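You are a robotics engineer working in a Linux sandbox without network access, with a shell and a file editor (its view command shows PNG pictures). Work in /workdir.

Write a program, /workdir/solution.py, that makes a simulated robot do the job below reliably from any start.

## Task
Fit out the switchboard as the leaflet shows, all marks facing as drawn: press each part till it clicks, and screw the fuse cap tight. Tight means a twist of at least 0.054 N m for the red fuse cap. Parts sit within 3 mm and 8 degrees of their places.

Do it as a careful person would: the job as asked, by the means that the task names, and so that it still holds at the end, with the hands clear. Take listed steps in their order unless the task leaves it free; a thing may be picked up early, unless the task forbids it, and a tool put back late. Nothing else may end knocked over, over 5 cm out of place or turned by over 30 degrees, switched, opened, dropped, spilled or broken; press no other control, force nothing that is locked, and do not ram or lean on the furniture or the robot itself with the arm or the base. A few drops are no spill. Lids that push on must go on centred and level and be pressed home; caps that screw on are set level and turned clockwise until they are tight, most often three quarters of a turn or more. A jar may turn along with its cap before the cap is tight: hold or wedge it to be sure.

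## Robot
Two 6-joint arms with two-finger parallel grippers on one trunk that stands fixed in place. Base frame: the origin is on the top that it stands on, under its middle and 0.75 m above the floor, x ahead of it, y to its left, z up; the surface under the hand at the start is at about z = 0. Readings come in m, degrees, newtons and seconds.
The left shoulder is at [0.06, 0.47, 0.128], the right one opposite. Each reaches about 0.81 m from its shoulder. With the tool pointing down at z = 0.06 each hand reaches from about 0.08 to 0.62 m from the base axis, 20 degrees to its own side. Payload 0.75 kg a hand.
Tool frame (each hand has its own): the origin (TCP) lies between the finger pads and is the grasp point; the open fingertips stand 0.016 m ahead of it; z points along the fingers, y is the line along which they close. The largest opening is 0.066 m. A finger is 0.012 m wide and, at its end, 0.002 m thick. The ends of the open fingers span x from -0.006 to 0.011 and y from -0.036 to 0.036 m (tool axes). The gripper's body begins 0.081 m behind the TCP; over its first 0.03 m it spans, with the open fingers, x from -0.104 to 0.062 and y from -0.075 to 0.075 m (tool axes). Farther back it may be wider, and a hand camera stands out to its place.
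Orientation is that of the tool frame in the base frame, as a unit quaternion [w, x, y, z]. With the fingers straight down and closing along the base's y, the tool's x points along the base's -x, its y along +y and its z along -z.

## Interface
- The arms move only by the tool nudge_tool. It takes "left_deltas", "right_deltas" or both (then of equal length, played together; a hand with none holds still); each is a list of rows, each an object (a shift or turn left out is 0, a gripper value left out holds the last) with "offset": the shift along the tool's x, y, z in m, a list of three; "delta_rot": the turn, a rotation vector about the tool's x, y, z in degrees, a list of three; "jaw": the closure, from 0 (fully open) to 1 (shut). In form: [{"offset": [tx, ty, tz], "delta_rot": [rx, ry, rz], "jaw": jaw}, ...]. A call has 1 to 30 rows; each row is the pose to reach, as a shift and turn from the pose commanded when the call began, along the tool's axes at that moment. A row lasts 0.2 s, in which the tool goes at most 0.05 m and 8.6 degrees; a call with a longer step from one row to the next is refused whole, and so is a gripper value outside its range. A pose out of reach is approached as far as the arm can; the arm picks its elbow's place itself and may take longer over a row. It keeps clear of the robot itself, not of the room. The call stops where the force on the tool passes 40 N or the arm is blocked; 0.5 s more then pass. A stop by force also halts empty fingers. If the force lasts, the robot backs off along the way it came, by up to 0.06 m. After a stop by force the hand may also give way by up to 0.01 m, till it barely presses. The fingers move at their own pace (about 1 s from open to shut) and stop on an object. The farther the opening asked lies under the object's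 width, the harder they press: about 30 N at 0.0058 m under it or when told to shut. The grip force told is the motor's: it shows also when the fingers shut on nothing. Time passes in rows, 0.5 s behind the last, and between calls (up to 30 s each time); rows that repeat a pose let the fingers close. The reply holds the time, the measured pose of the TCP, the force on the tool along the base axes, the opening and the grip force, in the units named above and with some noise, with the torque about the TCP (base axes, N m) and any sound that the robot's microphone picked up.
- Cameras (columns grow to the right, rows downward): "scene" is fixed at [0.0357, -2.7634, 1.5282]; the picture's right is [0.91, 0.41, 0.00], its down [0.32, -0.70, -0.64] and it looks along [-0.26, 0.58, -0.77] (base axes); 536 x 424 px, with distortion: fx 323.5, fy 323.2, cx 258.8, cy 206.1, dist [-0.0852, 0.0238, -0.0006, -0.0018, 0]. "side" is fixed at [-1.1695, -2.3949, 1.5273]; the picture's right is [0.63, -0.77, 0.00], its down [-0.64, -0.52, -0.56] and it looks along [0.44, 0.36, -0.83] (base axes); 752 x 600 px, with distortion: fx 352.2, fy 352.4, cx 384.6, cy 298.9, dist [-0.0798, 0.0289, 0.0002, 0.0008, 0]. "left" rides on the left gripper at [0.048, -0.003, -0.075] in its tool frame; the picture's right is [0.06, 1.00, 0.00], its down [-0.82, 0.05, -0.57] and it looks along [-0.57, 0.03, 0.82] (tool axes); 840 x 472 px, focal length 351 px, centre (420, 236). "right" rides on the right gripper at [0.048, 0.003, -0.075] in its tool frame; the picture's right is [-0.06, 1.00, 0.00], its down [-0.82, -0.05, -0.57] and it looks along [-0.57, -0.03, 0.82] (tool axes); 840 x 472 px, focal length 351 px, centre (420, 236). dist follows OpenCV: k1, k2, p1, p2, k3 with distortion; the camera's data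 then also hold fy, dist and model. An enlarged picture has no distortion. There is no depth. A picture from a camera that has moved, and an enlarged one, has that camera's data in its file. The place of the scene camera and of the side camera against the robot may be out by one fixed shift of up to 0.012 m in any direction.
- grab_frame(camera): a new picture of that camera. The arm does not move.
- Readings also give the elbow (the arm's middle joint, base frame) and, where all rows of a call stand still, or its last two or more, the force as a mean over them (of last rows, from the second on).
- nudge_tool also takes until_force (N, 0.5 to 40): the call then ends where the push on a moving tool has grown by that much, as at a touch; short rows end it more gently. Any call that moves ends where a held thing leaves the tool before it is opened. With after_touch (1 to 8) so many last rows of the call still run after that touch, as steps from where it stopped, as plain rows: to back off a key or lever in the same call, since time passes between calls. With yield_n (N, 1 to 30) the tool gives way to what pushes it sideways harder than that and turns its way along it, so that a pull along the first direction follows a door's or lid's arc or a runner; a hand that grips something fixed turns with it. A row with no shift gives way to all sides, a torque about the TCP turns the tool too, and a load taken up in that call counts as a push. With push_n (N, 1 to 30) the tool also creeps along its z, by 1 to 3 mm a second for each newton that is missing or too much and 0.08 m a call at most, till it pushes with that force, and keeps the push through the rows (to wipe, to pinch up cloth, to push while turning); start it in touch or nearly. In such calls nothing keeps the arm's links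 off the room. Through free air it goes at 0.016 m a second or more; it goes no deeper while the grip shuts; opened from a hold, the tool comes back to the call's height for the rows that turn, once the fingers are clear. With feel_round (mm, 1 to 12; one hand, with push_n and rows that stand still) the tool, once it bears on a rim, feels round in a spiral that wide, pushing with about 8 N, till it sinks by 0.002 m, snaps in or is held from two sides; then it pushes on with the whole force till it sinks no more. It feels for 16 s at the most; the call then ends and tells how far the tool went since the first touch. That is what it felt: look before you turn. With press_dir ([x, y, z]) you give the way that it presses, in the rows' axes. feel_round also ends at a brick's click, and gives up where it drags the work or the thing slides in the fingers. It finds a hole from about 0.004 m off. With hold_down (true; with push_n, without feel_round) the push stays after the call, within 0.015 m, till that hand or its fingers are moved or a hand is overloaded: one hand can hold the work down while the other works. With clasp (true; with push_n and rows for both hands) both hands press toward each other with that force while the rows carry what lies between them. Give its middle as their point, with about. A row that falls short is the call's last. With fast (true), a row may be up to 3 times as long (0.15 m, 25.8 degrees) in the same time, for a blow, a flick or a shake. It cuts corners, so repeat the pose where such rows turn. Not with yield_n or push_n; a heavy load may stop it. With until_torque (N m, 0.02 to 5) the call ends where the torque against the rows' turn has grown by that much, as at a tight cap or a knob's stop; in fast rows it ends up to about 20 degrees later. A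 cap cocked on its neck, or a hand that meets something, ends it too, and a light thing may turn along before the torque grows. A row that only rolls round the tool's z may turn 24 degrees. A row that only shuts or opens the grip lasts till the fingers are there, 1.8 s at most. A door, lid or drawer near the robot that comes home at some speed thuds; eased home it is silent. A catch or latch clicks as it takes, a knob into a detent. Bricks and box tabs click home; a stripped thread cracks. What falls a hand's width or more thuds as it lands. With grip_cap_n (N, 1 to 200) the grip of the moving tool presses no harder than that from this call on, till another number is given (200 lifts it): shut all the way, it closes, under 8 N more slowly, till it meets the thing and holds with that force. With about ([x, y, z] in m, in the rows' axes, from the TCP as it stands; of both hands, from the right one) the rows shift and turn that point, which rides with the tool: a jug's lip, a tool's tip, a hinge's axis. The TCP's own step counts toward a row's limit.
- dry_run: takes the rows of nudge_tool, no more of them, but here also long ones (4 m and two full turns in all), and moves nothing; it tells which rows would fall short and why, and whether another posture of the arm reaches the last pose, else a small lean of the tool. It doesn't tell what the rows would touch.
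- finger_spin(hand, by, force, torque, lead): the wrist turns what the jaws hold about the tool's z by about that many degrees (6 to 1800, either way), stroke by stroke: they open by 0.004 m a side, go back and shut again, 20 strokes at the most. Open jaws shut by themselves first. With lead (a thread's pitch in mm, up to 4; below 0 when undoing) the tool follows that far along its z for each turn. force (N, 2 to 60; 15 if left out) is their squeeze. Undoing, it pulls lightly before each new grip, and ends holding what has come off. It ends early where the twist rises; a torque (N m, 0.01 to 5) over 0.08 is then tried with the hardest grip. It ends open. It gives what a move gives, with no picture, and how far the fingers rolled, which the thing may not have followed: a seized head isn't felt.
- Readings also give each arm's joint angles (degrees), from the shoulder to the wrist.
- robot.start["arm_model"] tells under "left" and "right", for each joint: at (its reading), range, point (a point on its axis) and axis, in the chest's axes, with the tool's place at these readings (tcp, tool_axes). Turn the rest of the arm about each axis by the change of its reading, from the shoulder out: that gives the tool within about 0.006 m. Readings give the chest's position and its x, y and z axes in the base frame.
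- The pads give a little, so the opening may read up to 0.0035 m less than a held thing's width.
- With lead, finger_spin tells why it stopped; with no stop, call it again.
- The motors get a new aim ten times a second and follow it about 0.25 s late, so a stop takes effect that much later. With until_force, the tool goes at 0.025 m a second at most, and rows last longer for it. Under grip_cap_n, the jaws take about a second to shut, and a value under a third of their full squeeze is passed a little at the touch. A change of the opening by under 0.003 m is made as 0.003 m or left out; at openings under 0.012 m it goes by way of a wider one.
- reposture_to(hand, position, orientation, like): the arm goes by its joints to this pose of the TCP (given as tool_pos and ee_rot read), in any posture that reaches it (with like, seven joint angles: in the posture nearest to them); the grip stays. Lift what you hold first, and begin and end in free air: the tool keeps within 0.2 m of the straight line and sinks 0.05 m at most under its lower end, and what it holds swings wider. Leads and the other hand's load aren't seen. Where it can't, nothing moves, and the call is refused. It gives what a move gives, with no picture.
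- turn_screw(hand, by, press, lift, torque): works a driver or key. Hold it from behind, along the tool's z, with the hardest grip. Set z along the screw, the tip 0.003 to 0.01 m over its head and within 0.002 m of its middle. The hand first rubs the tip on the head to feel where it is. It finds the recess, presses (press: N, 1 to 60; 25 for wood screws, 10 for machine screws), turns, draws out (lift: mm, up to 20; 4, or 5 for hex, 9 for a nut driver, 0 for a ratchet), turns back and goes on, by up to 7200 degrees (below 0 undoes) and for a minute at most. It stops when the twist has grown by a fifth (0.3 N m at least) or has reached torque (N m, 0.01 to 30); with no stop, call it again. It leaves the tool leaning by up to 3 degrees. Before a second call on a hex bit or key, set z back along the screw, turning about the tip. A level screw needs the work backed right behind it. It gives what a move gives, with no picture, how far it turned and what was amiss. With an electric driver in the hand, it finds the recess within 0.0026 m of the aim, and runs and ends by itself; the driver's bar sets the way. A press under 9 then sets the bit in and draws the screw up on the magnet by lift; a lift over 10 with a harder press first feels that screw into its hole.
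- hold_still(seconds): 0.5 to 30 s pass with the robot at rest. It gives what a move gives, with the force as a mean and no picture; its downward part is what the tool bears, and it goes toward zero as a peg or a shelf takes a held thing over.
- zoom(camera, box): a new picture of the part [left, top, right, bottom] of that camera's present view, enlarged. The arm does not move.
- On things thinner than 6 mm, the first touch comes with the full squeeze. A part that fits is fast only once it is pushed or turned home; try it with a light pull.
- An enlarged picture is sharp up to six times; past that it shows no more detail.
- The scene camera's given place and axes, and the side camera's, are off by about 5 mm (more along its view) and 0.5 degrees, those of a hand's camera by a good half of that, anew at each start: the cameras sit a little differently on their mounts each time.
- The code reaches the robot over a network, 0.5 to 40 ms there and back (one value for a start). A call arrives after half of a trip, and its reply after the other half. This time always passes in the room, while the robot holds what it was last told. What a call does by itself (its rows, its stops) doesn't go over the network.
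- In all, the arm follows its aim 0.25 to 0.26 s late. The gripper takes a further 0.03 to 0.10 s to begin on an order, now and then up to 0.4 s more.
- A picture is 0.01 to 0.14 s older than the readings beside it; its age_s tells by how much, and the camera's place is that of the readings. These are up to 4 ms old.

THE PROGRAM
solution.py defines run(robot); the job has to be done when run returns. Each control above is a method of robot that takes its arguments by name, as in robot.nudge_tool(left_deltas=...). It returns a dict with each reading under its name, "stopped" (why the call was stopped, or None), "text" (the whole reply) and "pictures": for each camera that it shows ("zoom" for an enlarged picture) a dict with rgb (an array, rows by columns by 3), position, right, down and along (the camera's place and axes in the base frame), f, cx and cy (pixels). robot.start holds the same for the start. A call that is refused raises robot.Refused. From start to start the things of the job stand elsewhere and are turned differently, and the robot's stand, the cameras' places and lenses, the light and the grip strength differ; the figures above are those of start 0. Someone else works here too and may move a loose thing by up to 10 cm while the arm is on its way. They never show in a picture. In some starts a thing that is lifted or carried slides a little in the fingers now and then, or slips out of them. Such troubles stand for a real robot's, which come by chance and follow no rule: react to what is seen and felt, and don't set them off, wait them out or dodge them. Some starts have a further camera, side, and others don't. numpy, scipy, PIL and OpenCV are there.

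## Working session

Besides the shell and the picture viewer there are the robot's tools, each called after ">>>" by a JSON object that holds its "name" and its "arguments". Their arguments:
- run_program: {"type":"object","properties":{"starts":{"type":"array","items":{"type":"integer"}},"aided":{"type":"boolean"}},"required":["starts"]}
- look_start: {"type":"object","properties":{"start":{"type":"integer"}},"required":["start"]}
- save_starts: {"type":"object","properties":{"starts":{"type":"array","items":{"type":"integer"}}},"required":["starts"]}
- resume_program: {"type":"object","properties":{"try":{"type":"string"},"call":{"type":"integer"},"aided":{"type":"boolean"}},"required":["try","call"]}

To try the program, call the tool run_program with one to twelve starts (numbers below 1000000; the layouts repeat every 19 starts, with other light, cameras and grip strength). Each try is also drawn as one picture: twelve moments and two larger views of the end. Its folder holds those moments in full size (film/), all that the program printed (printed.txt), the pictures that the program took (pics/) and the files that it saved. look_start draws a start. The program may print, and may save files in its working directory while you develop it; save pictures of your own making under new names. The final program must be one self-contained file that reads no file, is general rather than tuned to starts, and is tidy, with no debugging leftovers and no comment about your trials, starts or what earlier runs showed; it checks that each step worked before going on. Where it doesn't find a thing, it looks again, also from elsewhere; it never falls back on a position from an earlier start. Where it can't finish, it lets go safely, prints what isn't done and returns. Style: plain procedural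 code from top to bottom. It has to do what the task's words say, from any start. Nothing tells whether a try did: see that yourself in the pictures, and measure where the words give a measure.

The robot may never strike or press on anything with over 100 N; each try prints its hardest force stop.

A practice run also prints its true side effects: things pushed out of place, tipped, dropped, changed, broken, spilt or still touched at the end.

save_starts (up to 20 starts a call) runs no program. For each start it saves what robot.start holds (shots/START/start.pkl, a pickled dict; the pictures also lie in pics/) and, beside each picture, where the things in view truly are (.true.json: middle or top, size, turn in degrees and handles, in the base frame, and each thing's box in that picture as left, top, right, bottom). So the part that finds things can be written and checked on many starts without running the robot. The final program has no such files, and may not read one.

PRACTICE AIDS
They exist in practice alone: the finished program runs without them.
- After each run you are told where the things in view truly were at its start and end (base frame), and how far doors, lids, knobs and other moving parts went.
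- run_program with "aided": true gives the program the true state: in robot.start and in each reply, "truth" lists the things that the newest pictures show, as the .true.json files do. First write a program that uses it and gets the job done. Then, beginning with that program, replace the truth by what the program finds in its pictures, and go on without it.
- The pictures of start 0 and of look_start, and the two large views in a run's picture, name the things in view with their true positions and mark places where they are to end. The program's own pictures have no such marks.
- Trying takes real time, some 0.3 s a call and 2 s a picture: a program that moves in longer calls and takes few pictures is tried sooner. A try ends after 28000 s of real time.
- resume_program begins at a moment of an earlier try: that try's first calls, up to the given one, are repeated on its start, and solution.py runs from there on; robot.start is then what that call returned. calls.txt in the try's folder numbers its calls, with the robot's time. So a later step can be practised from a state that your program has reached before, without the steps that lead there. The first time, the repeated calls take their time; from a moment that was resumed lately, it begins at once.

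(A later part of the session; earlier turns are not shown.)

```bash
cd /workdir; cat src/4_vision.py src/5_motion.py
```

```text
# ---------------------------------------------------------------- pictures

FINGER = np.array([  # height along the tool, span in x, inner and outer face
    [16.5, -2, 8.3, 0, 1.5], [0, -10, 11.5, 1.5, 8], [-16, -17, 14.5, 2.7, 17], [-34, -24.5, 18, 4, 25.5],
    [-47, -33, 27, 4.5, 29], [-58, -33, 27, 4.5, 30]])


def project(view, points):
    """Pixels of points given in the camera's frame."""
    return points[..., :2] / np.maximum(points[..., 2:], 1.0) * view.focal + view.centre


def pixels_of(view, points):
    return project(view, apply(inverse(view.pose), points))


def point_at(view, uv, z):
    """Where the line of sight of a pixel meets the height z."""
    ray = view.pose[:3, :3] @ np.r_[(uv - view.centre) / view.focal, 1]
    return view.pose[:3, 3] + ray * (z - view.pose[2, 3]) / ray[2]


def sample(image, uv):
    flat = uv.astype(np.float32).reshape(len(uv), -1, 2)
    values = cv2.remap(image, flat, None, cv2.INTER_LINEAR, borderMode=cv2.BORDER_REPLICATE)
    return values.reshape(uv.shape[:-1] + image.shape[2:])


def is_free(view, uv):
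    """Which pixels lie in the picture and are not covered by a finger."""
    inside = ((uv > 3) & (uv < np.array(view.free.shape[::-1]) - 4)).all(-1)
    u, v = np.moveaxis(np.where(inside[..., None], uv, 0).astype(int), -1, 0)
    return inside & (view.free[v, u] > 0)


def make_view(arm, picture):
    view = Record(image=cv2.GaussianBlur(picture["rgb"].astype(np.float32), (0, 0), 0.7), focal=picture["f"],
                  centre=np.array([picture["cx"], picture["cy"]]) - 0.5, pose=tool_pose(arm) @ arm.mount,
                  free=np.ones(picture["rgb"].shape[:2], np.uint8))
    for side in (-1, 1):
        corners = [[x, side * (arm.width / 2 + y), z + 1] for z, x0, x1, y0, y1 in FINGER
                   for x in (x0 - 1, x1 + 1) for y in (y0 - 1.5, y1 + 2.5)]
        outline = project(view, apply(inverse(arm.mount), np.array(corners)))
        cv2.fillConvexPoly(view.free, cv2.convexHull(outline.astype(np.int32)), 0)
    return view


def photograph(arm, point=None, span=None):
    """A picture of the hand camera: all of it, or an enlargement that spans so many mm round a point.

    The wrist may have crept since the last readings; the camera's axes tell how far."""
    if span:
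        seen = apply(inverse(tool_pose(arm) @ arm.mount), point[None])[0]
        half = arm.size / 2 * np.clip(span * arm.focal / seen[2] / arm.size[1], 1 / 6, 0.95)
        middle = np.clip(project(arm, seen), half, arm.size - half)
        frame = np.r_[middle - half, middle + half].astype(int).tolist()
        picture = job.robot.zoom(camera=arm.name, box=frame)["pictures"]["zoom"]
    else:
        picture = job.robot.grab_frame(camera=arm.name)["pictures"][arm.name]
    arm.creeps.append(difference(inverse(arm.reading) @ camera_pose(picture), arm.nominal_mount)[3:])
    creep = np.r_[0, 0, 0, arm.creeps[-1] - np.median(arm.creeps, 0)]
    arm.q = solve_links(arm, arm.reading @ moved(shift(z=-HAND), creep) @ shift(z=HAND), FULL_REACH)
    return make_view(arm, picture)


# ---------------------------------------------------------------- fitting shapes to edges

def ray_spans(hull, start, ray, shrink=0.0):
    """Where rays enter and leave a convex solid, in ray lengths."""
    height = start @ hull[:, :3].T - hull[:, 3] + shrink
    rate = ray @ hull[:, :3].T + 1e-12
    t = -height / rate
    return np.where(rate < 0, t, -1e9).max(-1), np.where(rate > 0, t, 1e9).min(-1)


def visible_edges(shape, eye):
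    """Edge points of a shape that an eye in the shape's frame sees, and their directions."""
    sight = unit(eye - shape.points)
    a, b = (sight * shape.normal1).sum(1), (sight * shape.normal2).sum(1)
    i = np.flatnonzero(np.where(shape.smooth, a * b < 0, np.maximum(a, b) > 0.02))
    for solid in shape.solids:
        enter, leave = ray_spans(solid.hull, shape.points[i], eye - shape.points[i], 0.2)
        i = i[np.maximum(enter, 0) >= np.minimum(leave, 1)]
    corner = shape.normal1[i] + shape.normal2[i]
    outward = unit(np.cross(shape.along[i], sight[i]))
    outward *= np.sign((outward * corner).sum(1))[:, None]
    rounded = np.where((a * b < 0)[i, None], outward, unit(corner)) - corner
    return shape.points[i] + shape.fillet[i, None] * rounded, shape.along[i]


def edge_pixels(view, shape, T):
    """Visible edge points with their pixels and the unit normals of the edges in the picture."""
    C = inverse(view.pose) @ T
    points, along = visible_edges(shape, inverse(C)[:3, 3])
    uv = project(view, apply(C, points))
    tangent = unit(project(view, apply(C, points + 0.1 * along)) - uv)
    return points, uv, tangent[:, ::-1] * [-1, 1]


def find_edges(view, shape, T, reach):
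    """The four strongest steps in the picture across each expected edge point."""
    points, uv, normal = edge_pixels(view, shape, T)
    keep = is_free(view, uv)
    if keep.sum() < 12:
        return None
    points, uv, normal = points[keep], uv[keep], normal[keep]
    across = np.arange(-int(reach) - 2, int(reach) + 3)
    line = uv[:, None] + across[:, None] * normal[:, None]
    profile = sum(sample(view.image, line + k * normal[:, None, ::-1] * [1, -1]) for k in (-1.5, 0, 1.5)) / 3
    slope = np.sqrt(((profile[:, 2:] - profile[:, :-2]) ** 2).mean(2))
    left, middle, right = slope[:, :-2], slope[:, 1:-1], slope[:, 2:]
    peak = np.where((middle >= left) & (middle > right), middle, 0)
    best = np.argsort(-peak, 1)[:, :4]
    place = across[2:-2] + 0.5 * (left - right) / np.minimum(left - 2 * middle + right, -1e-6)
    contrast = np.take_along_axis(peak / (profile[:, 2:-2].mean(2) + 25), best, 1)
    return Record(points=points, uv=uv, normal=normal, place=np.take_along_axis(place, best, 1),
                  weight=contrast ** 2 / (contrast ** 2 + 0.06 ** 2))


def match_edges(view, edges, T, spread):
    """Distance of each edge point to its best step, its weight, and how it changes with the pose."""
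    world = apply(T, edges.points)
    seen = apply(inverse(view.pose), world)
    miss = edges.place - ((project(view, seen) - edges.uv) * edges.normal).sum(1)[:, None]
    weight = edges.weight / (1 + (miss / spread) ** 2) ** 2
    best = np.arange(len(miss)), weight.argmax(1)
    slope = np.c_[edges.normal, -(edges.normal * seen[:, :2]).sum(1) / seen[:, 2]]
    slope = slope * view.focal / seen[:, 2:] @ view.pose[:3, :3].T
    return miss[best], weight[best], np.c_[slope, np.radians(np.cross(world - T[:3, 3], slope))]


def fit(views, shape, T, reaches=(8, 4, 2.5), doubt=(20,) * 6):
    """Pulls a pose onto the edges of the pictures. Gives the pose, the share of edges found, and its certainty."""
    guess, prior = T, np.diag(1 / np.square(doubt))
    for reach in reaches:
        found = [(view, find_edges(view, shape, T, 1.5 * reach)) for view in views]
        found = [(view, edges) for view, edges in found if edges]
        if not found:
            return guess, 0.0, prior
        for spread in reach * np.array([1, 0.7, 0.5, 0.5]):
            miss, weight, slope = map(np.concatenate, zip(*[match_edges(v, e, T, spread) for v, e in found]))
            weighted = slope.T * weight / spread ** 2
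            certainty = weighted @ slope + prior
            T = moved(T, np.linalg.solve(certainty, weighted @ miss - prior @ difference(T, guess)))
    return T, weight.mean(), certainty


def reduced(view, scale, middle, half):
    """A smaller copy of the part of a picture round a pixel, with its edge strength in twelve directions."""
    size = (2 * np.multiply(half, scale)).astype(int).tolist()
    warp = np.c_[np.eye(2) * scale, (half - middle) * scale]
    image = cv2.warpAffine(cv2.GaussianBlur(view.image, (0, 0), 0.45 / scale), warp, size,
                           borderMode=cv2.BORDER_REPLICATE)
    free = cv2.warpAffine(view.free, warp, size, flags=cv2.INTER_NEAREST)
    level = np.log(image + 25)
    gx, gy = cv2.Sobel(level, cv2.CV_32F, 1, 0) / 4, cv2.Sobel(level, cv2.CV_32F, 0, 1) / 4
    xx, xy, yy = (gx * gx).mean(2), (gx * gy).mean(2), (gy * gy).mean(2)
    strength, twice = (xx + yy) / (xx + yy + 0.06 ** 2) * free, np.arctan2(2 * xy, xx - yy)
    maps = np.array([cv2.GaussianBlur(strength * np.maximum(np.cos(twice - k * np.pi / 6), 0) ** 3, (0, 0), 0.8)
                     for k in range(12)])
    return Record(image=image, free=free, pose=view.pose, focal=view.focal * scale, centre=warp @ np.r_[view.centre, 1],
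                  strength=strength, edges=(maps - maps.mean(0)) * free, gains=None)


def render(view, shape, T):
    """Rows, columns and paints of the pixels that a shape covers; its solids are stacked along z."""
    C = inverse(view.pose) @ T
    eye_height = inverse(C)[2, 3]
    canvas = np.zeros(view.free.shape, np.uint8)
    for solid in sorted(shape.solids, key=lambda s: -abs(s.level - eye_height)):
        outline = np.clip(16 * project(view, apply(C, solid.corners)), -1e5, 1e5).astype(np.int32)
        cv2.fillConvexPoly(canvas, cv2.convexHull(outline), 1 + list(PAINTS).index(solid.paint), shift=4)
    v, u = np.nonzero(canvas)
    return v, u, canvas[v, u] - 1


def slide(view, shape, poses, reach):
    """Slides each pose over a reduced picture. Gives the poses at their best places, best first."""
    r = int(reach)
    maps = view.edges if view.gains is None else np.concatenate([view.edges, view.gains * 6])
    windows = np.lib.stride_tricks.sliding_window_view(np.pad(maps, ((0, 0), (2 * r, 2 * r), (2 * r, 2 * r))),
                                                       (2 * r + 1, 2 * r + 1), (1, 2))
    results = []
    for T in poses:
        _, uv, normal = edge_pixels(view, shape, T)
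        direction = np.round(np.arctan2(normal[:, 1], normal[:, 0]) * 12 / np.pi).astype(int) % 12
        at = np.round(uv).astype(int) + r
        ok = ((at >= 0) & (at < windows.shape[2:0:-1])).all(1)
        total = windows[direction[ok], at[ok, 1], at[ok, 0]].sum(0)
        if view.gains is not None:
            v, u, paint = render(view, shape, T)
            some = (v % 4 == 0) & (u % 4 == 0)
            total += windows[12 + paint[some], v[some] + r, u[some] + r].sum(0)
        step = np.array(np.unravel_index(total.argmax(), total.shape))[::-1] - r
        middle = apply(T, shape.middle[None])[0]
        target = point_at(view, pixels_of(view, middle[None])[0] + step, middle[2])
        results.append((total.max(), shift(*target - middle) @ T))
    return [T for _, T in sorted(results, key=lambda result: -result[0])]


# ---------------------------------------------------------------- keeping clear

def box(x, y, z, pose=np.eye(4)):
    """An obstacle from its spans along the axes of a pose."""
    low, high = np.array([x, y, z], float).T
    T, half = pose @ shift(*(low + high) / 2), (high - low) / 2
    return Record(to_box=inverse(T), half=half, middle=T[:3, 3], extent=abs(T[:3, :3]) @ half)


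TABLE = box((-900, 900), (-900, 900), (-100, 0))
BOARD = box((-130, 180), (-440, 440), (-20, BOARD_TOP))
BOARD_FACE = box((-126, 176), (-436, 436), (BOARD_TOP - 0.1, BOARD_TOP))
CASE_BOX = box((-80, 80), (-118, 118), (0, CASE_TOP))
CLEATS = [box((-30, 30), (-133, 133), (0, 28)), box((-94, 94), (45, 95), (0, 28)), box((-94, 94), (-95, -45), (0, 28))]
LEAFLET = box((0, 200), (-250, 245), (-5, 305), shift(x=188) @ rot(Y, 26))
FIXTURES = [TABLE, BOARD, CASE_BOX, LEAFLET] + CLEATS


def hand_points(width):
    """Points on the hand in the tool's frame, each with the room it wants beyond itself."""
    points = []
    for z in (16.5, 12, 7, 1, -6, -14, -24, -35, -47, -60, -72):
        x0, x1, y0, y1 = (np.interp(-z, -FINGER[:, 0], column) for column in FINGER[:, 1:].T)
        points += [[x, side * (width / 2 + y), z, max(0, (7 - z) * 0.07)]
                   for x in (x0, (x0 + x1) / 2, x1) for y in (y0, y1) for side in (-1, 1)]
    points += [[x, y, z, 8] for x in (-25, 18) for y in range(-75, 76, 15) for z in (-77, -98)]
    points += [[x, y, z, 9] for x, z in ((-38, -88), (44, -75), (59, -80), (-116, -120), (-106, -98), (-94, -96),
                                         (-75, -106), (-78, -138)) for y in (-18, 0, 18)]
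    points += [[0, 0, z, 52] for z in (-140, -170, -200)]
    return np.array(points, float)


def distance_to(obstacles, points, room=0.0, far=40.0):
    """Least signed distance of each set of points to the obstacles, up to far."""
    flat = points.reshape(-1, 3)
    room = np.broadcast_to(room, points.shape[:-1]).ravel()
    least = np.full(len(flat), far)
    for b in obstacles:
        near = np.flatnonzero(flat[:, 2] - room < b.middle[2] + b.extent[2] + far)
        near = near[(abs(flat[near, :2] - b.middle[:2]) < b.extent[:2] + far + room[near, None]).all(1)]
        out = abs(apply(b.to_box, flat[near])) - b.half
        gap = length(np.maximum(out, 0)) + np.minimum(out.max(1), 0) - room[near]
        least[near] = np.minimum(least[near], gap)
    return least.reshape(points.shape[:-1]).min(-1)


def boxes_of(part):
    """The larger solids of a part as obstacles."""
    return [box(*np.c_[s.corners.min(0), s.corners.max(0)], part.pose)
            for s in KINDS[part.name].shape.solids if s.z1 - s.z0 > 1]


def obstacles(but=None):
    """Fixtures, the robot's own mast and stands, and all parts that are not in a hand."""
    base = job.arms[0].base
    stands = [box((-55, 55), (-55, 55), (-10, 120), base),
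              box((-22, 22), (-22, 22), (0, 700), base @ shift(z=90) @ rot(Y, -14))]
    for arm in job.arms:
        for turn in (0, 45):
            foot = arm.base @ shift(*arm.shoulder[:2]) @ rot(Z, turn)
            stands += [box((-104, 104), (-44, 44), (-10, 22), foot), box((-44, 44), (-104, 104), (-10, 22), foot),
                       box((-58, 58), (-58, 58), (-10, 150), foot)]
    lying = [part for part in job.parts if all(part is not arm.held for arm in job.arms)]
    supports = job.supports + [b for part in lying for b in support_of(part)]
    return FIXTURES + stands + supports + [b for part in lying if part is not but for b in boxes_of(part)]


def clearance(arm, q, width, things, far=40.0):
    """Room round hand and forearm at each of the joint angles."""
    upper, fore, _, tool = links(arm, q + arm.offset)
    hand = hand_points(width)
    forearm = apply(arm.base @ fore, np.outer([100, 150, 200, 250, 300], UP))
    upper_arm = box((-45, 45), (-45, 45), (0, UPPER_ARM))
    return np.min([distance_to(things, apply(arm.base @ tool, hand[:, :3]), hand[:, 3], far),
                   distance_to([upper_arm], apply(inverse(upper) @ tool, hand[:, :3]), hand[:, 3], far),
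                   distance_to(things, forearm, 45, far)], 0)


# ---------------------------------------------------------------- moving

HOME = np.array([0, -25, 95, 0, 95, 0.0])


def is_home(arm):
    return abs(arm.q - HOME).max() < 10


def holds(arm):
    return arm.held is not None and arm.width > arm.grip / 2


def arch(arm, q, width):
    """A path by the joints that rises high enough over everything."""
    things, s = obstacles(), np.linspace(0, 1, 31)[:, None]
    straight = arm.q + (q - arm.q) * s
    best = None
    for lift, fold in ((0, 0), (6, 0), (12, 6), (20, 5), (20, 20), (32, 15), (32, 35), (45, 45)):
        path = straight + np.sin(np.pi * s) ** 0.7 * [0, -lift, fold, 0, 0, 0] if lift else straight
        room = clearance(arm, path, width, things)
        if arm.held:
            load = apply(tool_pose(arm, path) @ arm.in_hand, KINDS[arm.held.name].shape.corners)
            room = np.minimum(room, distance_to(things, load))
        wanted = np.minimum(25, np.minimum(room[0] + 60 * s[:, 0], room[-1] + 60 * s[::-1, 0]) - 3)
        lack = (wanted - room).max() + 100 * (not in_range(path[1:-1]).all() and lift > 0)
        if best is None or lack < best[0]:
            best = lack, path
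        if lack <= 0:
            break
    return best[1]


def travel(arm, q, width=None):
    """Goes to joint angles, after parking the other arm if it may be in the way. Tells whether it got there."""
    if np.isnan(q).any():
        return False
    for other in job.arms:
        if other is not arm and arm.side * q[0] < -1 and not is_home(other):
            travel(other, HOME)
    for attempt in range(3):
        ran = follow(arm, arch(arm, q, max(arm.width, width or 0)), width=width)
        if arm.held and not holds(arm):
            return False
        if ran and abs(arm.q - q).max() < 4:
            return True
        note("   !! travel fell short", arm.q - q)
        arm.command = None
        move_straight(arm, shift(z=30) @ tool_pose(arm))
    return False


def move_straight(arm, T, speed=80.0, width=None):
    start = tool_pose(arm)
    path = joints_for(arm, np.array([moved(start, difference(T, start) * s) for s in np.linspace(0, 1, 12)]))
    if np.isnan(path).any() or abs(np.diff(path, axis=0)).max() > 40:
        return False
    return follow(arm, path, speed, width)


def settle(arm, T, tolerance=0.7):
    """Nudges the joints over their friction until the tool stands at a pose."""
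    goal = joints_for(arm, T)
    if np.isnan(goal).any() or arm.command is None or length(difference(T, tool_pose(arm))) > 10:
        return
    aim = goal - sag(arm, goal)
    for attempt in range(7):
        miss = difference(T @ GRIP_POINT, tool_pose(arm) @ GRIP_POINT)
        if length(miss[:3] * [1, 1, 0.5]) < tolerance and length(miss[3:]) < 1.5 or arm.force[2] > 7:
            break
        lack = goal - arm.q
        aim = aim + 0.3 * lack
        push = aim + FRICTION * np.tanh(lack / 0.12)
        if not send(arm, np.array([push, push, aim])):
            break


def view_joints(arm, point, distance, tilts=(0, 15, 30), room=20):
    """Postures from which the camera sees a point between the fingers, and their lines of sight."""
    heading, tilt, spin = grid(np.arange(0, 360, 45), tilts, np.arange(0, 360, 30))
    line = rot(Y, -20)[:3, 2]
    T = shift(*point) @ rot(Z, heading) @ rot(Y, tilt) @ rot(Z, spin - heading) @ DOWN
    T = T @ shift(*-(arm.mount[:3, 3] + distance * line))
    q = joints_for(arm, T)
    ok = in_range(q) & (abs(q[:, 3]) < 100)
    ok[ok] = clearance(arm, q[ok], OPEN, obstacles()) > room
    return q[ok], T[ok, :3, :3] @ line


def effort(arm, q):
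    """Roughly the seconds it takes to get to the joint angles."""
    turn = abs(q - arm.q)
    other = any(o is not arm and not is_home(o) for o in job.arms)
    return np.maximum(turn.max(-1), turn[..., 3:].sum(-1) * 0.7) / 36 + 3 * other


# ---------------------------------------------------------------- calibration

CALIBRATION_DOUBT = np.array([4, 3, 3, 4, 4, 4, 40, 80, 8, 0.5, 0.5, 3, 3, 3, 0.3, 0.3, 0.3])


def sight_case(arm, view, reach):
    """Looks for the case within reach pixels of where it should be, and refines the arm's calibration."""
    guesses = [CASE]
    if reach:
        turn, rise = grid([-12, -6, 0, 6, 12], [-20, 0, 20])
        small = reduced(view, 0.25, arm.size / 2, arm.size / 2)
        best = slide(small, CASE_SHAPE, CASE @ rot(Z, turn) @ shift(z=rise), reach / 4)[:3]
        guesses = [T @ shift(y=y) for T in best for y in (0, -22.6, 22.6)]
    fits = [fit([view], CASE_SHAPE, T, (12, 8, 4, 2.5)) for T in guesses]
    T, score, certainty = max(fits, key=lambda f: f[1])
    if score < 0.55:
        return False
    spread = 4 * np.linalg.inv(certainty) + np.diag([0.2, 0.2, 0.2, 0.08, 0.08, 0.08]) ** 2
    arm.sights.append((arm.q, inverse(view.pose) @ T, np.linalg.cholesky(np.linalg.inv(spread)).T))
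    q, seen, weights = map(np.array, zip(*arm.sights))

    def misfit(p):
        set_calibration(arm, p)
        miss = difference(tool_pose(arm, q) @ arm.mount @ seen, CASE)
        return np.r_[(weights @ miss[..., None]).ravel(), p / CALIBRATION_DOUBT]

    p = least_squares(misfit, arm.calibration, x_scale=CALIBRATION_DOUBT, loss="soft_l1", f_scale=2).x
    worst = abs(misfit(p)[:-17]).reshape(-1, 6).max(1)
    if len(worst) > 3 and worst.max() > 8:
        del arm.sights[worst.argmax()]
    return True


def calibrate(arm):
    """Pictures of the case from well spread postures give the arm's errors and its place."""
    visited = []
    for attempt in range(20):
        known = len(arm.sights)
        if known >= 9:
            return True
        point = CASE[:3, 3] + [0, 30 * arm.side + (not known) * 50 * (0, 1, -1)[attempt % 3], 0]
        q, line = view_joints(arm, point, 270 if known < 2 else 210, (0, 20, 40), 38 if known < 3 else 25)
        slant = angle_between(line, -UP)
        if known:
            novelty = np.min([length((q - v) * [2, 2, 2, 1.5, 1.5, 0.6]) for v in visited], 0)
            cost = 12 * effort(arm, q) - np.minimum(novelty, 25 + 25 * known) + 1000 * (slant > 40)
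        else:
            cost = slant + 0.2 * abs(q[:, 5]) + 0.2 * abs(q[:, 3])
        visited.append(q[cost.argmin()])
        travel(arm, visited[-1], OPEN)
        sight_case(arm, photograph(arm), 200 if not known else 60)
    return False
```

```bash
cd /workdir; cat src/6_finding.py
```

```text
# ---------------------------------------------------------------- recognising parts

def likeness(colours, paint):
    """How well colours fit a paint, from 0 to 1. Glare washes the glossy paints out toward white."""
    a, b, width, dim, bright = PAINTS[paint]
    chroma, level = -np.diff(np.log(colours + 8), axis=-1), colours.mean(-1)

    def nearness(start, end, spread):
        way, span = chroma - start, np.subtract(end, start)
        off = way - np.clip(way @ span / (span @ span), 0, 1)[..., None] * span
        return np.exp(-0.5 * (off ** 2).sum(-1) / spread ** 2)

    shade = np.maximum(0, np.maximum(dim - level, level - bright)) / 40
    match = nearness(a, b, width) * (0.15 + 0.85 * np.exp(-0.5 * shade ** 2))
    if paint in GLOSSY:
        pale = np.multiply(a, 0.2) + [0.02, 0.04]
        match = np.maximum(match, 0.5 * nearness(pale, a, 0.04) * np.clip((colours.max(-1) - 170) / 50, 0, 1))
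    return match


def crosses(b, eye, rays, grow=0.0):
    """Which rays from the eye meet an obstacle that is grown by so much."""
    hull = np.c_[np.vstack([np.eye(3), -np.eye(3)]), np.tile(b.half + grow, 2)]
    enter, leave = ray_spans(hull, apply(b.to_box, eye[None])[0], rays @ b.to_box[:3, :3].T)
    return np.maximum(enter, 0) < leave


def pixel_rays(view):
    u, v = np.meshgrid(*map(np.arange, view.free.shape[::-1]))
    return np.dstack([(np.dstack([u, v]) - view.centre) / view.focal, np.ones(u.shape)]) @ view.pose[:3, :3].T


def bare_likeness(view):
    """How well the pixels fit the bare table or board, or the case as far as it is built."""
    eye, rays = view.pose[:3, 3], pixel_rays(view)
    grey = ~crosses(BOARD, eye, rays, -2) | crosses(CASE_BOX, eye, rays, 2)
    match = np.maximum(likeness(view.image, "wood") * crosses(BOARD, eye, rays, 3), likeness(view.image, "table") * grey)
    v, u, paints = render(view, job.built, job.case)
    for paint in np.unique(paints):
        pixels = v[paints == paint], u[paints == paint]
        match[pixels] = likeness(view.image[pixels], list(PAINTS)[paint])
    return match


def hide_built(view):
    """Masks the edges of the case and of what is fitted, so that they aren't taken for those of a loose part."""
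    points, uv, normal = edge_pixels(view, job.built, job.case)
    k = scale_at(view, apply(job.case, points))
    for at, along, scale in zip(uv, normal[:, ::-1] * [1, -1], k):
        if abs(at).max() < 2000:
            ends = np.int32([at - 1.5 * scale * along, at + 1.5 * scale * along])
            cv2.polylines(view.free, [ends], False, 0, max(1, int(1.8 * scale)))


def patch(view, point, radius):
    """The picture round a point, with what each paint gains there over the bare background."""
    k = scale_at(view, point)
    spot = reduced(view, 1.3 / k, pixels_of(view, point[None])[0], np.full(2, radius * k))
    bare = np.log(bare_likeness(spot) + 0.12)
    spot.gains = np.float32([(np.log(likeness(spot.image, paint) + 0.02) - bare) * spot.free / 17 for paint in PAINTS])
    return spot


def paint_evidence(spot, shape, T):
    v, u, paint = render(spot, shape, T)
    return spot.gains[paint, v, u].sum()


def scale_at(view, point):
    """Pixels per mm."""
    return view.focal / length(point - view.pose[:3, 3])


def edge_evidence(view, shape, T):
    """Edges found less edges missed, in mm, and the share found."""
    spread = max(1.2, 0.35 * scale_at(view, T[:3, 3]))
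    edges = find_edges(view, shape, T, 2 * spread)
    if not edges:
        return 0.0, 0.0
    weight = match_edges(view, edges, T, spread)[1]
    return 1.5 * (weight - 0.3).sum(), weight.mean()


def fit_part(view, shape, T, coarse=2.0, flat=False):
    """Fits a part that lies flat on something, or one that is free to tilt."""
    k = scale_at(view, T[:3, 3])
    reaches = [max(2.0, k * r) for r in (4, 2, 1, 0.5) if r <= coarse]
    return fit([view], shape, T, reaches, [5, 5, 0.2, 0.2, 0.2, 15] if flat else [5, 5, 2, 8, 8, 15])[0]


def ground_at(points):
    """Height of the fixed surface under points."""
    level = np.zeros(points.shape[:-1])
    for b in (BOARD, CASE_BOX):
        level[(abs(points[..., :2] - b.middle[:2]) < b.half[:2]).all(-1)] = b.middle[2] + b.half[2]
    return level


ANY_TURN = rot(Z, np.arange(0, 360, 15))
PATTERNS = [  # family, shape to search with, the paint that calls for it, its roll when it lies on its side
    ("narrow", make_shape(housing(NARROW, "white")), None, 84), ("wide", make_shape(housing(WIDE, "white")), None, 84),
    ("narrow", make_shape(housing(NARROW, "white") + [block(35, 17, 12, 14.2, "white", fillet=0.9)]), "red", 84),
    ("narrow", make_shape(housing(NARROW, "white") + [block(35, 17, 12, 14.2, "red", fillet=0.9)]), "red", 84),
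    ("narrow", KINDS["charging port"].shape, "blue", 84), ("narrow", KINDS["bell push"].shape, "green", 84),
    ("narrow", KINDS["lamp"].shape, "orange", 84), ("narrow", KINDS["fuse holder"].shape, "black", 90),
    ("knob", make_shape([disc(28, 0, 16, "blue", fillet=0.8)]), "blue", 90),
    ("cap", KINDS["fuse cap"].shape, "red", 90),
    ("link", KINDS["fuse link"].shape, None, 90), ("stand", KINDS["link in its stand"].shape, None, 0)]


def ways_to_lie(family, shape, side, eye, point):
    """Groups of poses on the line of sight to a point, each with whether the part then lies flat."""
    square = family in ("narrow", "wide")
    ring = point + np.c_[np.cos(np.arange(8) * np.pi / 4), np.sin(np.arange(8) * np.pi / 4), np.zeros(8)] * 22
    levels = np.unique(np.r_[ground_at(ring), CASE_TOP + np.array([8, 13] if ground_at(point) == CASE_TOP else [])])

    def poses(leans, level, rise=0):
        yaw, pitch, roll = np.array([(yaw, pitch, roll) for pitch, roll in leans for yaw in range(0, 360, 10)
                                     if yaw < (360 if square and (pitch or roll % 180) else 180)
                                     and (square or roll or not yaw)]).T
        T = rot(Z, yaw) @ rot(Y, pitch) @ rot(X, roll) @ shift(*-shape.middle)
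        z = level + rise - apply(T, shape.corners)[..., 2].min(-1)
        return shift(*(eye + np.outer((z - eye[2]) / (point[2] - eye[2]), point - eye)).T) @ T

    if family in ("link", "stand"):
        return [(poses([(0, side)], level), True) for level in levels]
    flat = [(0, 0), (0, side)] + [(0, 180)] * square
    leaning = [(0, 42), (0, 65), (0, 105), (0, 125), (17, 88), (-17, 88), (75, 0)] if square \
        else [(0, 33), (0, 62), (0, 118), (0, 147)]
    return [(poses([lean], level), True) for lean in flat for level in levels] + [(poses(leaning, levels[0]), False)]


def variants(family):
    """The parts of a family, each in the ways round that its outline can't tell apart."""
    turns = {"narrow": rot(Z, [0, 180]), "wide": rot(Z, [0, 90, 180, 270]),
             "knob": [*ANY_TURN, *shift(z=16) @ rot(X, 180) @ ANY_TURN]}.get(family, [np.eye(4)])
    return [(name, turn) for name, kind in KINDS.items() if kind.family == family
            for turn in turns[:None if kind.marked else 1]]


def middle_of(part):
    return apply(part.pose, KINDS[part.name].shape.middle[None])[0]


def prejudice(known, name, T):
    """What earlier pictures of a part count against its being the named one at about a pose."""
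    if not known:
        return 0.0
    alike = [doubt for other, turn, doubt in known.rivals
             if other == name and length(difference(known.pose @ turn, T)[3:]) < 40]
    return 0.7 * min(min(alike, default=known.doubts.get(name, 0.0)), 250)


def weigh(view, spot, known, family, T, flat, trials=3):
    """Fits the likeliest parts of a family at about a pose. Gives them, the best first."""
    options = []
    for name, turn in variants(family):
        shape, prior = KINDS[name].shape, prejudice(known, name, T @ turn)
        evidence = paint_evidence(spot, shape, T @ turn) + edge_evidence(view, shape, T @ turn)[0] - prior
        options.append(Record(name=name, pose=T @ turn, flat=flat, prior=prior, evidence=evidence))
    options.sort(key=lambda o: -o.evidence)
    if family == "knob":
        options = [options[0], next(o for o in options if o.pose[:3, 2] @ options[0].pose[:3, 2] < 0)]
    for option in options[:trials]:
        shape = KINDS[option.name].shape
        option.pose = fit_part(view, shape, option.pose, 1, flat)
        edges, option.share = edge_evidence(view, shape, option.pose)
        option.evidence = paint_evidence(spot, shape, option.pose) + edges - option.prior
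    return sorted(options[:trials], key=lambda o: -o.evidence) + options[trials:]


def unlikeliness(shape, T, flat):
    """Counts against a pose in which a part would lean, hover, or stick in something."""
    points = apply(T, shape.points)
    if (ground_at(points) == CASE_TOP).all() and T[2, 3] > CASE_TOP:
        return 0 if flat else 12
    gap = distance_to([TABLE, BOARD, CASE_BOX], points)
    on_step = np.ptp(ground_at(points)) > 0
    return min(60, 2 * gap ** 2) + (0 if flat else 12 if on_step else 40)


def cap_way_round(view, T, known):
    """The cap's pose with z toward its closed end, which lacks the dark hole."""
    eye = apply(inverse(T), view.pose[:3, 3][None])[0]
    end = 24 * UP * (eye[2] > 12)
    if abs(unit(eye - end)[2]) > 0.18:
        rings = apply(T, end + ANY_TURN[:, :3, 0] * np.array([4.5, 7.9])[:, None, None])
        inner, outer = np.log(sample(view.image, pixels_of(view, rings)).mean(-1) + 5)
        right = (np.median(abs(outer - inner)) < 0.065) == (eye[2] > 12)
    else:
        right = not known or T[:3, 2] @ known.pose[:3, 2] > 0
    return T if right else T @ shift(z=24) @ rot(X, 180)


def recognise(view, point, reach=14, known=None):
    """The part that best explains the picture near a point, or None. A known part narrows the search."""
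    if point[2] > CASE_TOP:
        hide_built(view)
    spot = patch(view, point, 34 + reach)
    guesses = []

    def guess(family, shape, T, flat):
        T = fit_part(view, shape, T, 2, flat)
        evidence = edge_evidence(view, shape, T)[0] + paint_evidence(spot, shape, T)
        return evidence - unlikeliness(shape, T, flat), family, T, flat

    for family, shape, paint, side in PATTERNS:
        if known and family.replace("stand", "link") != KINDS[known.name].family:
            continue
        if not paint or (spot.gains[list(PAINTS).index(paint)] > 0.08).sum() >= 25:
            found = [guess(family, shape, T, flat)
                     for poses, flat in ways_to_lie(family, shape, side, view.pose[:3, 3], point)
                     for T in slide(spot, shape, poses, 1.3 * reach)[:2 if flat else 5]]
            guesses += sorted(found, key=lambda f: -f[0])[:2]
    guesses.sort(key=lambda g: -g[0])
    guesses = [g for g in guesses[:4] if g[0] > guesses[0][0] - 120]
    if known:
        guesses.append(guess(KINDS[known.name].family, KINDS[known.name].shape, known.pose, known.flat))
    results = [weigh(view, spot, known, *g[1:]) for g in guesses]
    options = max(results, key=lambda r: r[0].evidence - unlikeliness(KINDS[r[0].name].shape, r[0].pose, r[0].flat))
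    part = options[0]
    part.in_stand = part.name == "link in its stand"
    if part.in_stand:
        part.name = "fuse link"
    if part.name == "fuse cap":
        part.pose = cap_way_round(view, part.pose, known)
    part.rivals = [(o.name, inverse(part.pose) @ o.pose, max(0, part.evidence - o.evidence)) for o in options]
    part.doubts = {name: doubt for name, _, doubt in reversed(part.rivals)}
    return part if part.evidence > (15 if part.name == "fuse link" else 45) and part.share > 0.33 else None


# ---------------------------------------------------------------- searching the bench

AREA = np.stack(np.meshgrid(np.arange(-260.0, 290, 2), np.arange(-610.0, 520, 2), 20.0, indexing="ij"), -1)[:, :, 0]


def look_at(point, distance, span=None, sight=-UP):
    """A picture of a point by the hand that gets there most easily, as near to a line of sight as it can."""
    options = []
    for arm in job.arms:
        q, line = view_joints(arm, point, distance, (0, 15, 30, 45))
        if len(q) and not arm.held:
            cost = effort(arm, q) + 0.15 * angle_between(line, sight) + (not span) * 6 * abs(tool_pose(arm, q)[:, 0, 1])
            options.append((cost.min() + 3 * (arm.side * (point[1] - arm.base[1, 3]) < -60), arm, q[cost.argmin()]))
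    if not options:
        return None
    _, arm, q = min(options, key=lambda option: option[0])
    travel(arm, q, OPEN)
    return photograph(arm, point, span)


def clues(view):
    """Where a picture shows edges or colours that nothing known accounts for, and how far it can be trusted."""
    half = np.array(view.free.shape[::-1]) / 2
    small = reduced(view, 0.5, half, half)
    eye, rays = view.pose[:3, 3], pixel_rays(small)
    open_ground = small.free > 0
    for b in obstacles():
        if b is not TABLE and b is not BOARD:
            open_ground &= ~crosses(b, eye, rays, 4)
    rim = crosses(BOARD, eye, rays, 4) & ~crosses(BOARD_FACE, eye, rays)
    odd = cv2.erode(np.float32(bare_likeness(small) < 0.2), np.ones((3, 3)))
    clue = np.maximum(odd, np.clip((small.strength - 0.7) / 0.15, 0, 1) * ~rim)
    uv = pixels_of(small, AREA)
    sight = eye - AREA
    trust = is_free(small, uv) * np.clip(unit(sight)[..., 2] - 0.6, 0, 1) * (length(sight) < 450)
    return sample(np.float32(clue * open_ground), uv) * trust, sample(np.float32(open_ground), uv) * trust


def clue_map(views):
    clue, trust = np.sum([clues(view) for view in views], 0)
    return cv2.morphologyEx(np.float32(clue / (trust + 0.03)), cv2.MORPH_CLOSE,
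                            cv2.getStructuringElement(cv2.MORPH_ELLIPSE, (9, 9)))


def footprint(part, margin):
    """The cells of the area that a part covers."""
    corners = apply(part.pose, KINDS[part.name].shape.corners)[:, :2]
    cells = cv2.convexHull(((corners - AREA[0, 0, :2]) / 2)[:, ::-1].round().astype(np.int32))
    mask = cv2.fillConvexPoly(np.zeros(AREA.shape[:2], np.uint8), cells, 1)
    return cv2.polylines(mask, [cells], True, 1, int(margin)) > 0


def family_of(part):
    return KINDS[part.name].family


def loose_parts():
    return [part for part in job.parts if part.seat is None]


def parts_near(point, reach):
    """The loose parts within reach of a point, the nearest first."""
    gaps = [(length((middle_of(part) - point)[:2]), i, part) for i, part in enumerate(loose_parts())]
    return [part for gap, _, part in sorted(gaps) if gap < reach]


def forget(parts):
    job.parts = [part for part in job.parts if all(part is not other for other in parts)]


def support_of(part):
    """What a part rests on, as obstacles: the cover's blocks or the link's stand."""
    if part.name == "cover" and part.pose[2, 3] < 40:
        return [box((-88, 88), (-118, 118), (-26, 0), part.pose)]
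    return [box((-9, 9), (-9, 9), (-16, -4), part.pose)] if part.in_stand else []


def convincing(part, slack):
    least = {"wide": 0.65, "narrow": 0.55, "knob": 0.55}
    return part is not None and part.share > least.get(family_of(part), 0.45) - slack


def add_part(part):
    """Enters a part that was seen, in place of any that was thought to lie there."""
    forget([other for other in loose_parts() if length(middle_of(other) - middle_of(part)) < 14])
    part.seat = None
    job.parts.append(part)


def locate_cover(views, known=None):
    """The cover where the pictures show it best, or None. The case has the same outline and is ruled out."""
    shape, guesses = KINDS["cover"].shape, []
    for view in views:
        half = np.array(view.free.shape[::-1]) / 2
        poses = shift(*point_at(view, half, 24)) @ rot(Z, np.arange(0, 180, 6))
        for T in slide(reduced(view, 0.2, half, half), shape, poses, 50)[:2]:
            T = fit([view], shape, T, (16, 8, 4))[0]
            guesses.append((edge_evidence(view, shape, T)[0] - 1e4 * (length(T[:2, 3]) < 100), T))
    best = max(guesses, key=lambda guess: guess[0])[1]
    fits = [fit(views, shape, best @ shift(x, y)) for x, y in ((0, 0), (0, 27), (0, -27), (18, 0), (-18, 0))]
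    fits = [f for f in fits if length(f[0][:2, 3]) > 100] + ([fit(views, shape, known.pose)] if known else [])
    T, share, _ = max(fits, key=lambda f: f[1], default=(None, 0, None))
    return Record(name="cover", pose=T, in_stand=False, doubts={"cover": 0}, share=share) if share > 0.4 else None


def search(points, slack):
    """Looks over the bench at some points, then closely at every spot that is not accounted for.

    Each search looks from a new side. The more slack, the fainter the clues and fits that count."""
    aside = rot(Z, 137 * job.searches)[:3, 0] * (job.searches > 0)
    job.searches += 1
    views = [view for view in (look_at(point + 30 * aside, 260) for point in points) if view]
    if not views:
        return
    cover = None if any(part.name == "cover" for part in job.parts) else locate_cover(views)
    if convincing(cover, slack):
        add_part(cover)
        note("found cover", cover.pose[:3, 3], cover.share)
    clue, last = clue_map(views), points[-1]
    for part in loose_parts():
        clue[footprint(part, 7)] = 0
    for attempt in range(40):
        heat = cv2.GaussianBlur(clue, (0, 0), 5)
        peaks = AREA[(heat >= cv2.dilate(heat, np.ones((11, 11)))) & (heat > max(0.15, 0.3 - slack / 2))]
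        if not len(peaks):
            break
        last = peaks[length(peaks - last).argmin()]
        view = look_at(last, 160, 100, 0.3 * aside - UP)
        part = view and recognise(view, last, 18)
        note_seen("found" if convincing(part, slack) else "clue", last, view, part)
        if convincing(part, slack):
            add_part(part)
            clue[footprint(part, 9) | (length(AREA - last) < 8)] = 0
        else:
            clue[length(AREA - last) < 22] = 0


def search_bench(slack):
    rows = enumerate((-480, -240, 0, 240))
    search([np.array([x, y, 20.0]) for k, y in rows for x in (-150, -30, 90, 200)[::(-1) ** k]], slack)


def search_near(point, slack):
    """Forgets what was known round a point and looks there anew."""
    note("search near", point)
    forget(parts_near(point, 45))
    search([np.r_[point[:2] + 60 * rot(Z, turn)[:2, 0], 20] for turn in (0, 120, 240)], slack)


def search_case(part, slack):
    """Looks for a part on top of the case, outward from where it was last. Tells whether it lies there."""
    points = np.transpose(grid(np.arange(-64.0, 65, 32), np.arange(-96.0, 97, 32), [CASE_TOP + 16]))
    for point in points[np.argsort(length(points - middle_of(part)))]:
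        view = look_at(point, 160, 110)
        seen = view and recognise(view, point, 18, part)
        note_seen("on case", point, view, seen)
        if convincing(seen, slack) and seen.name == part.name and seen.evidence > 35:
            add_part(seen)
            return True
    return False
```

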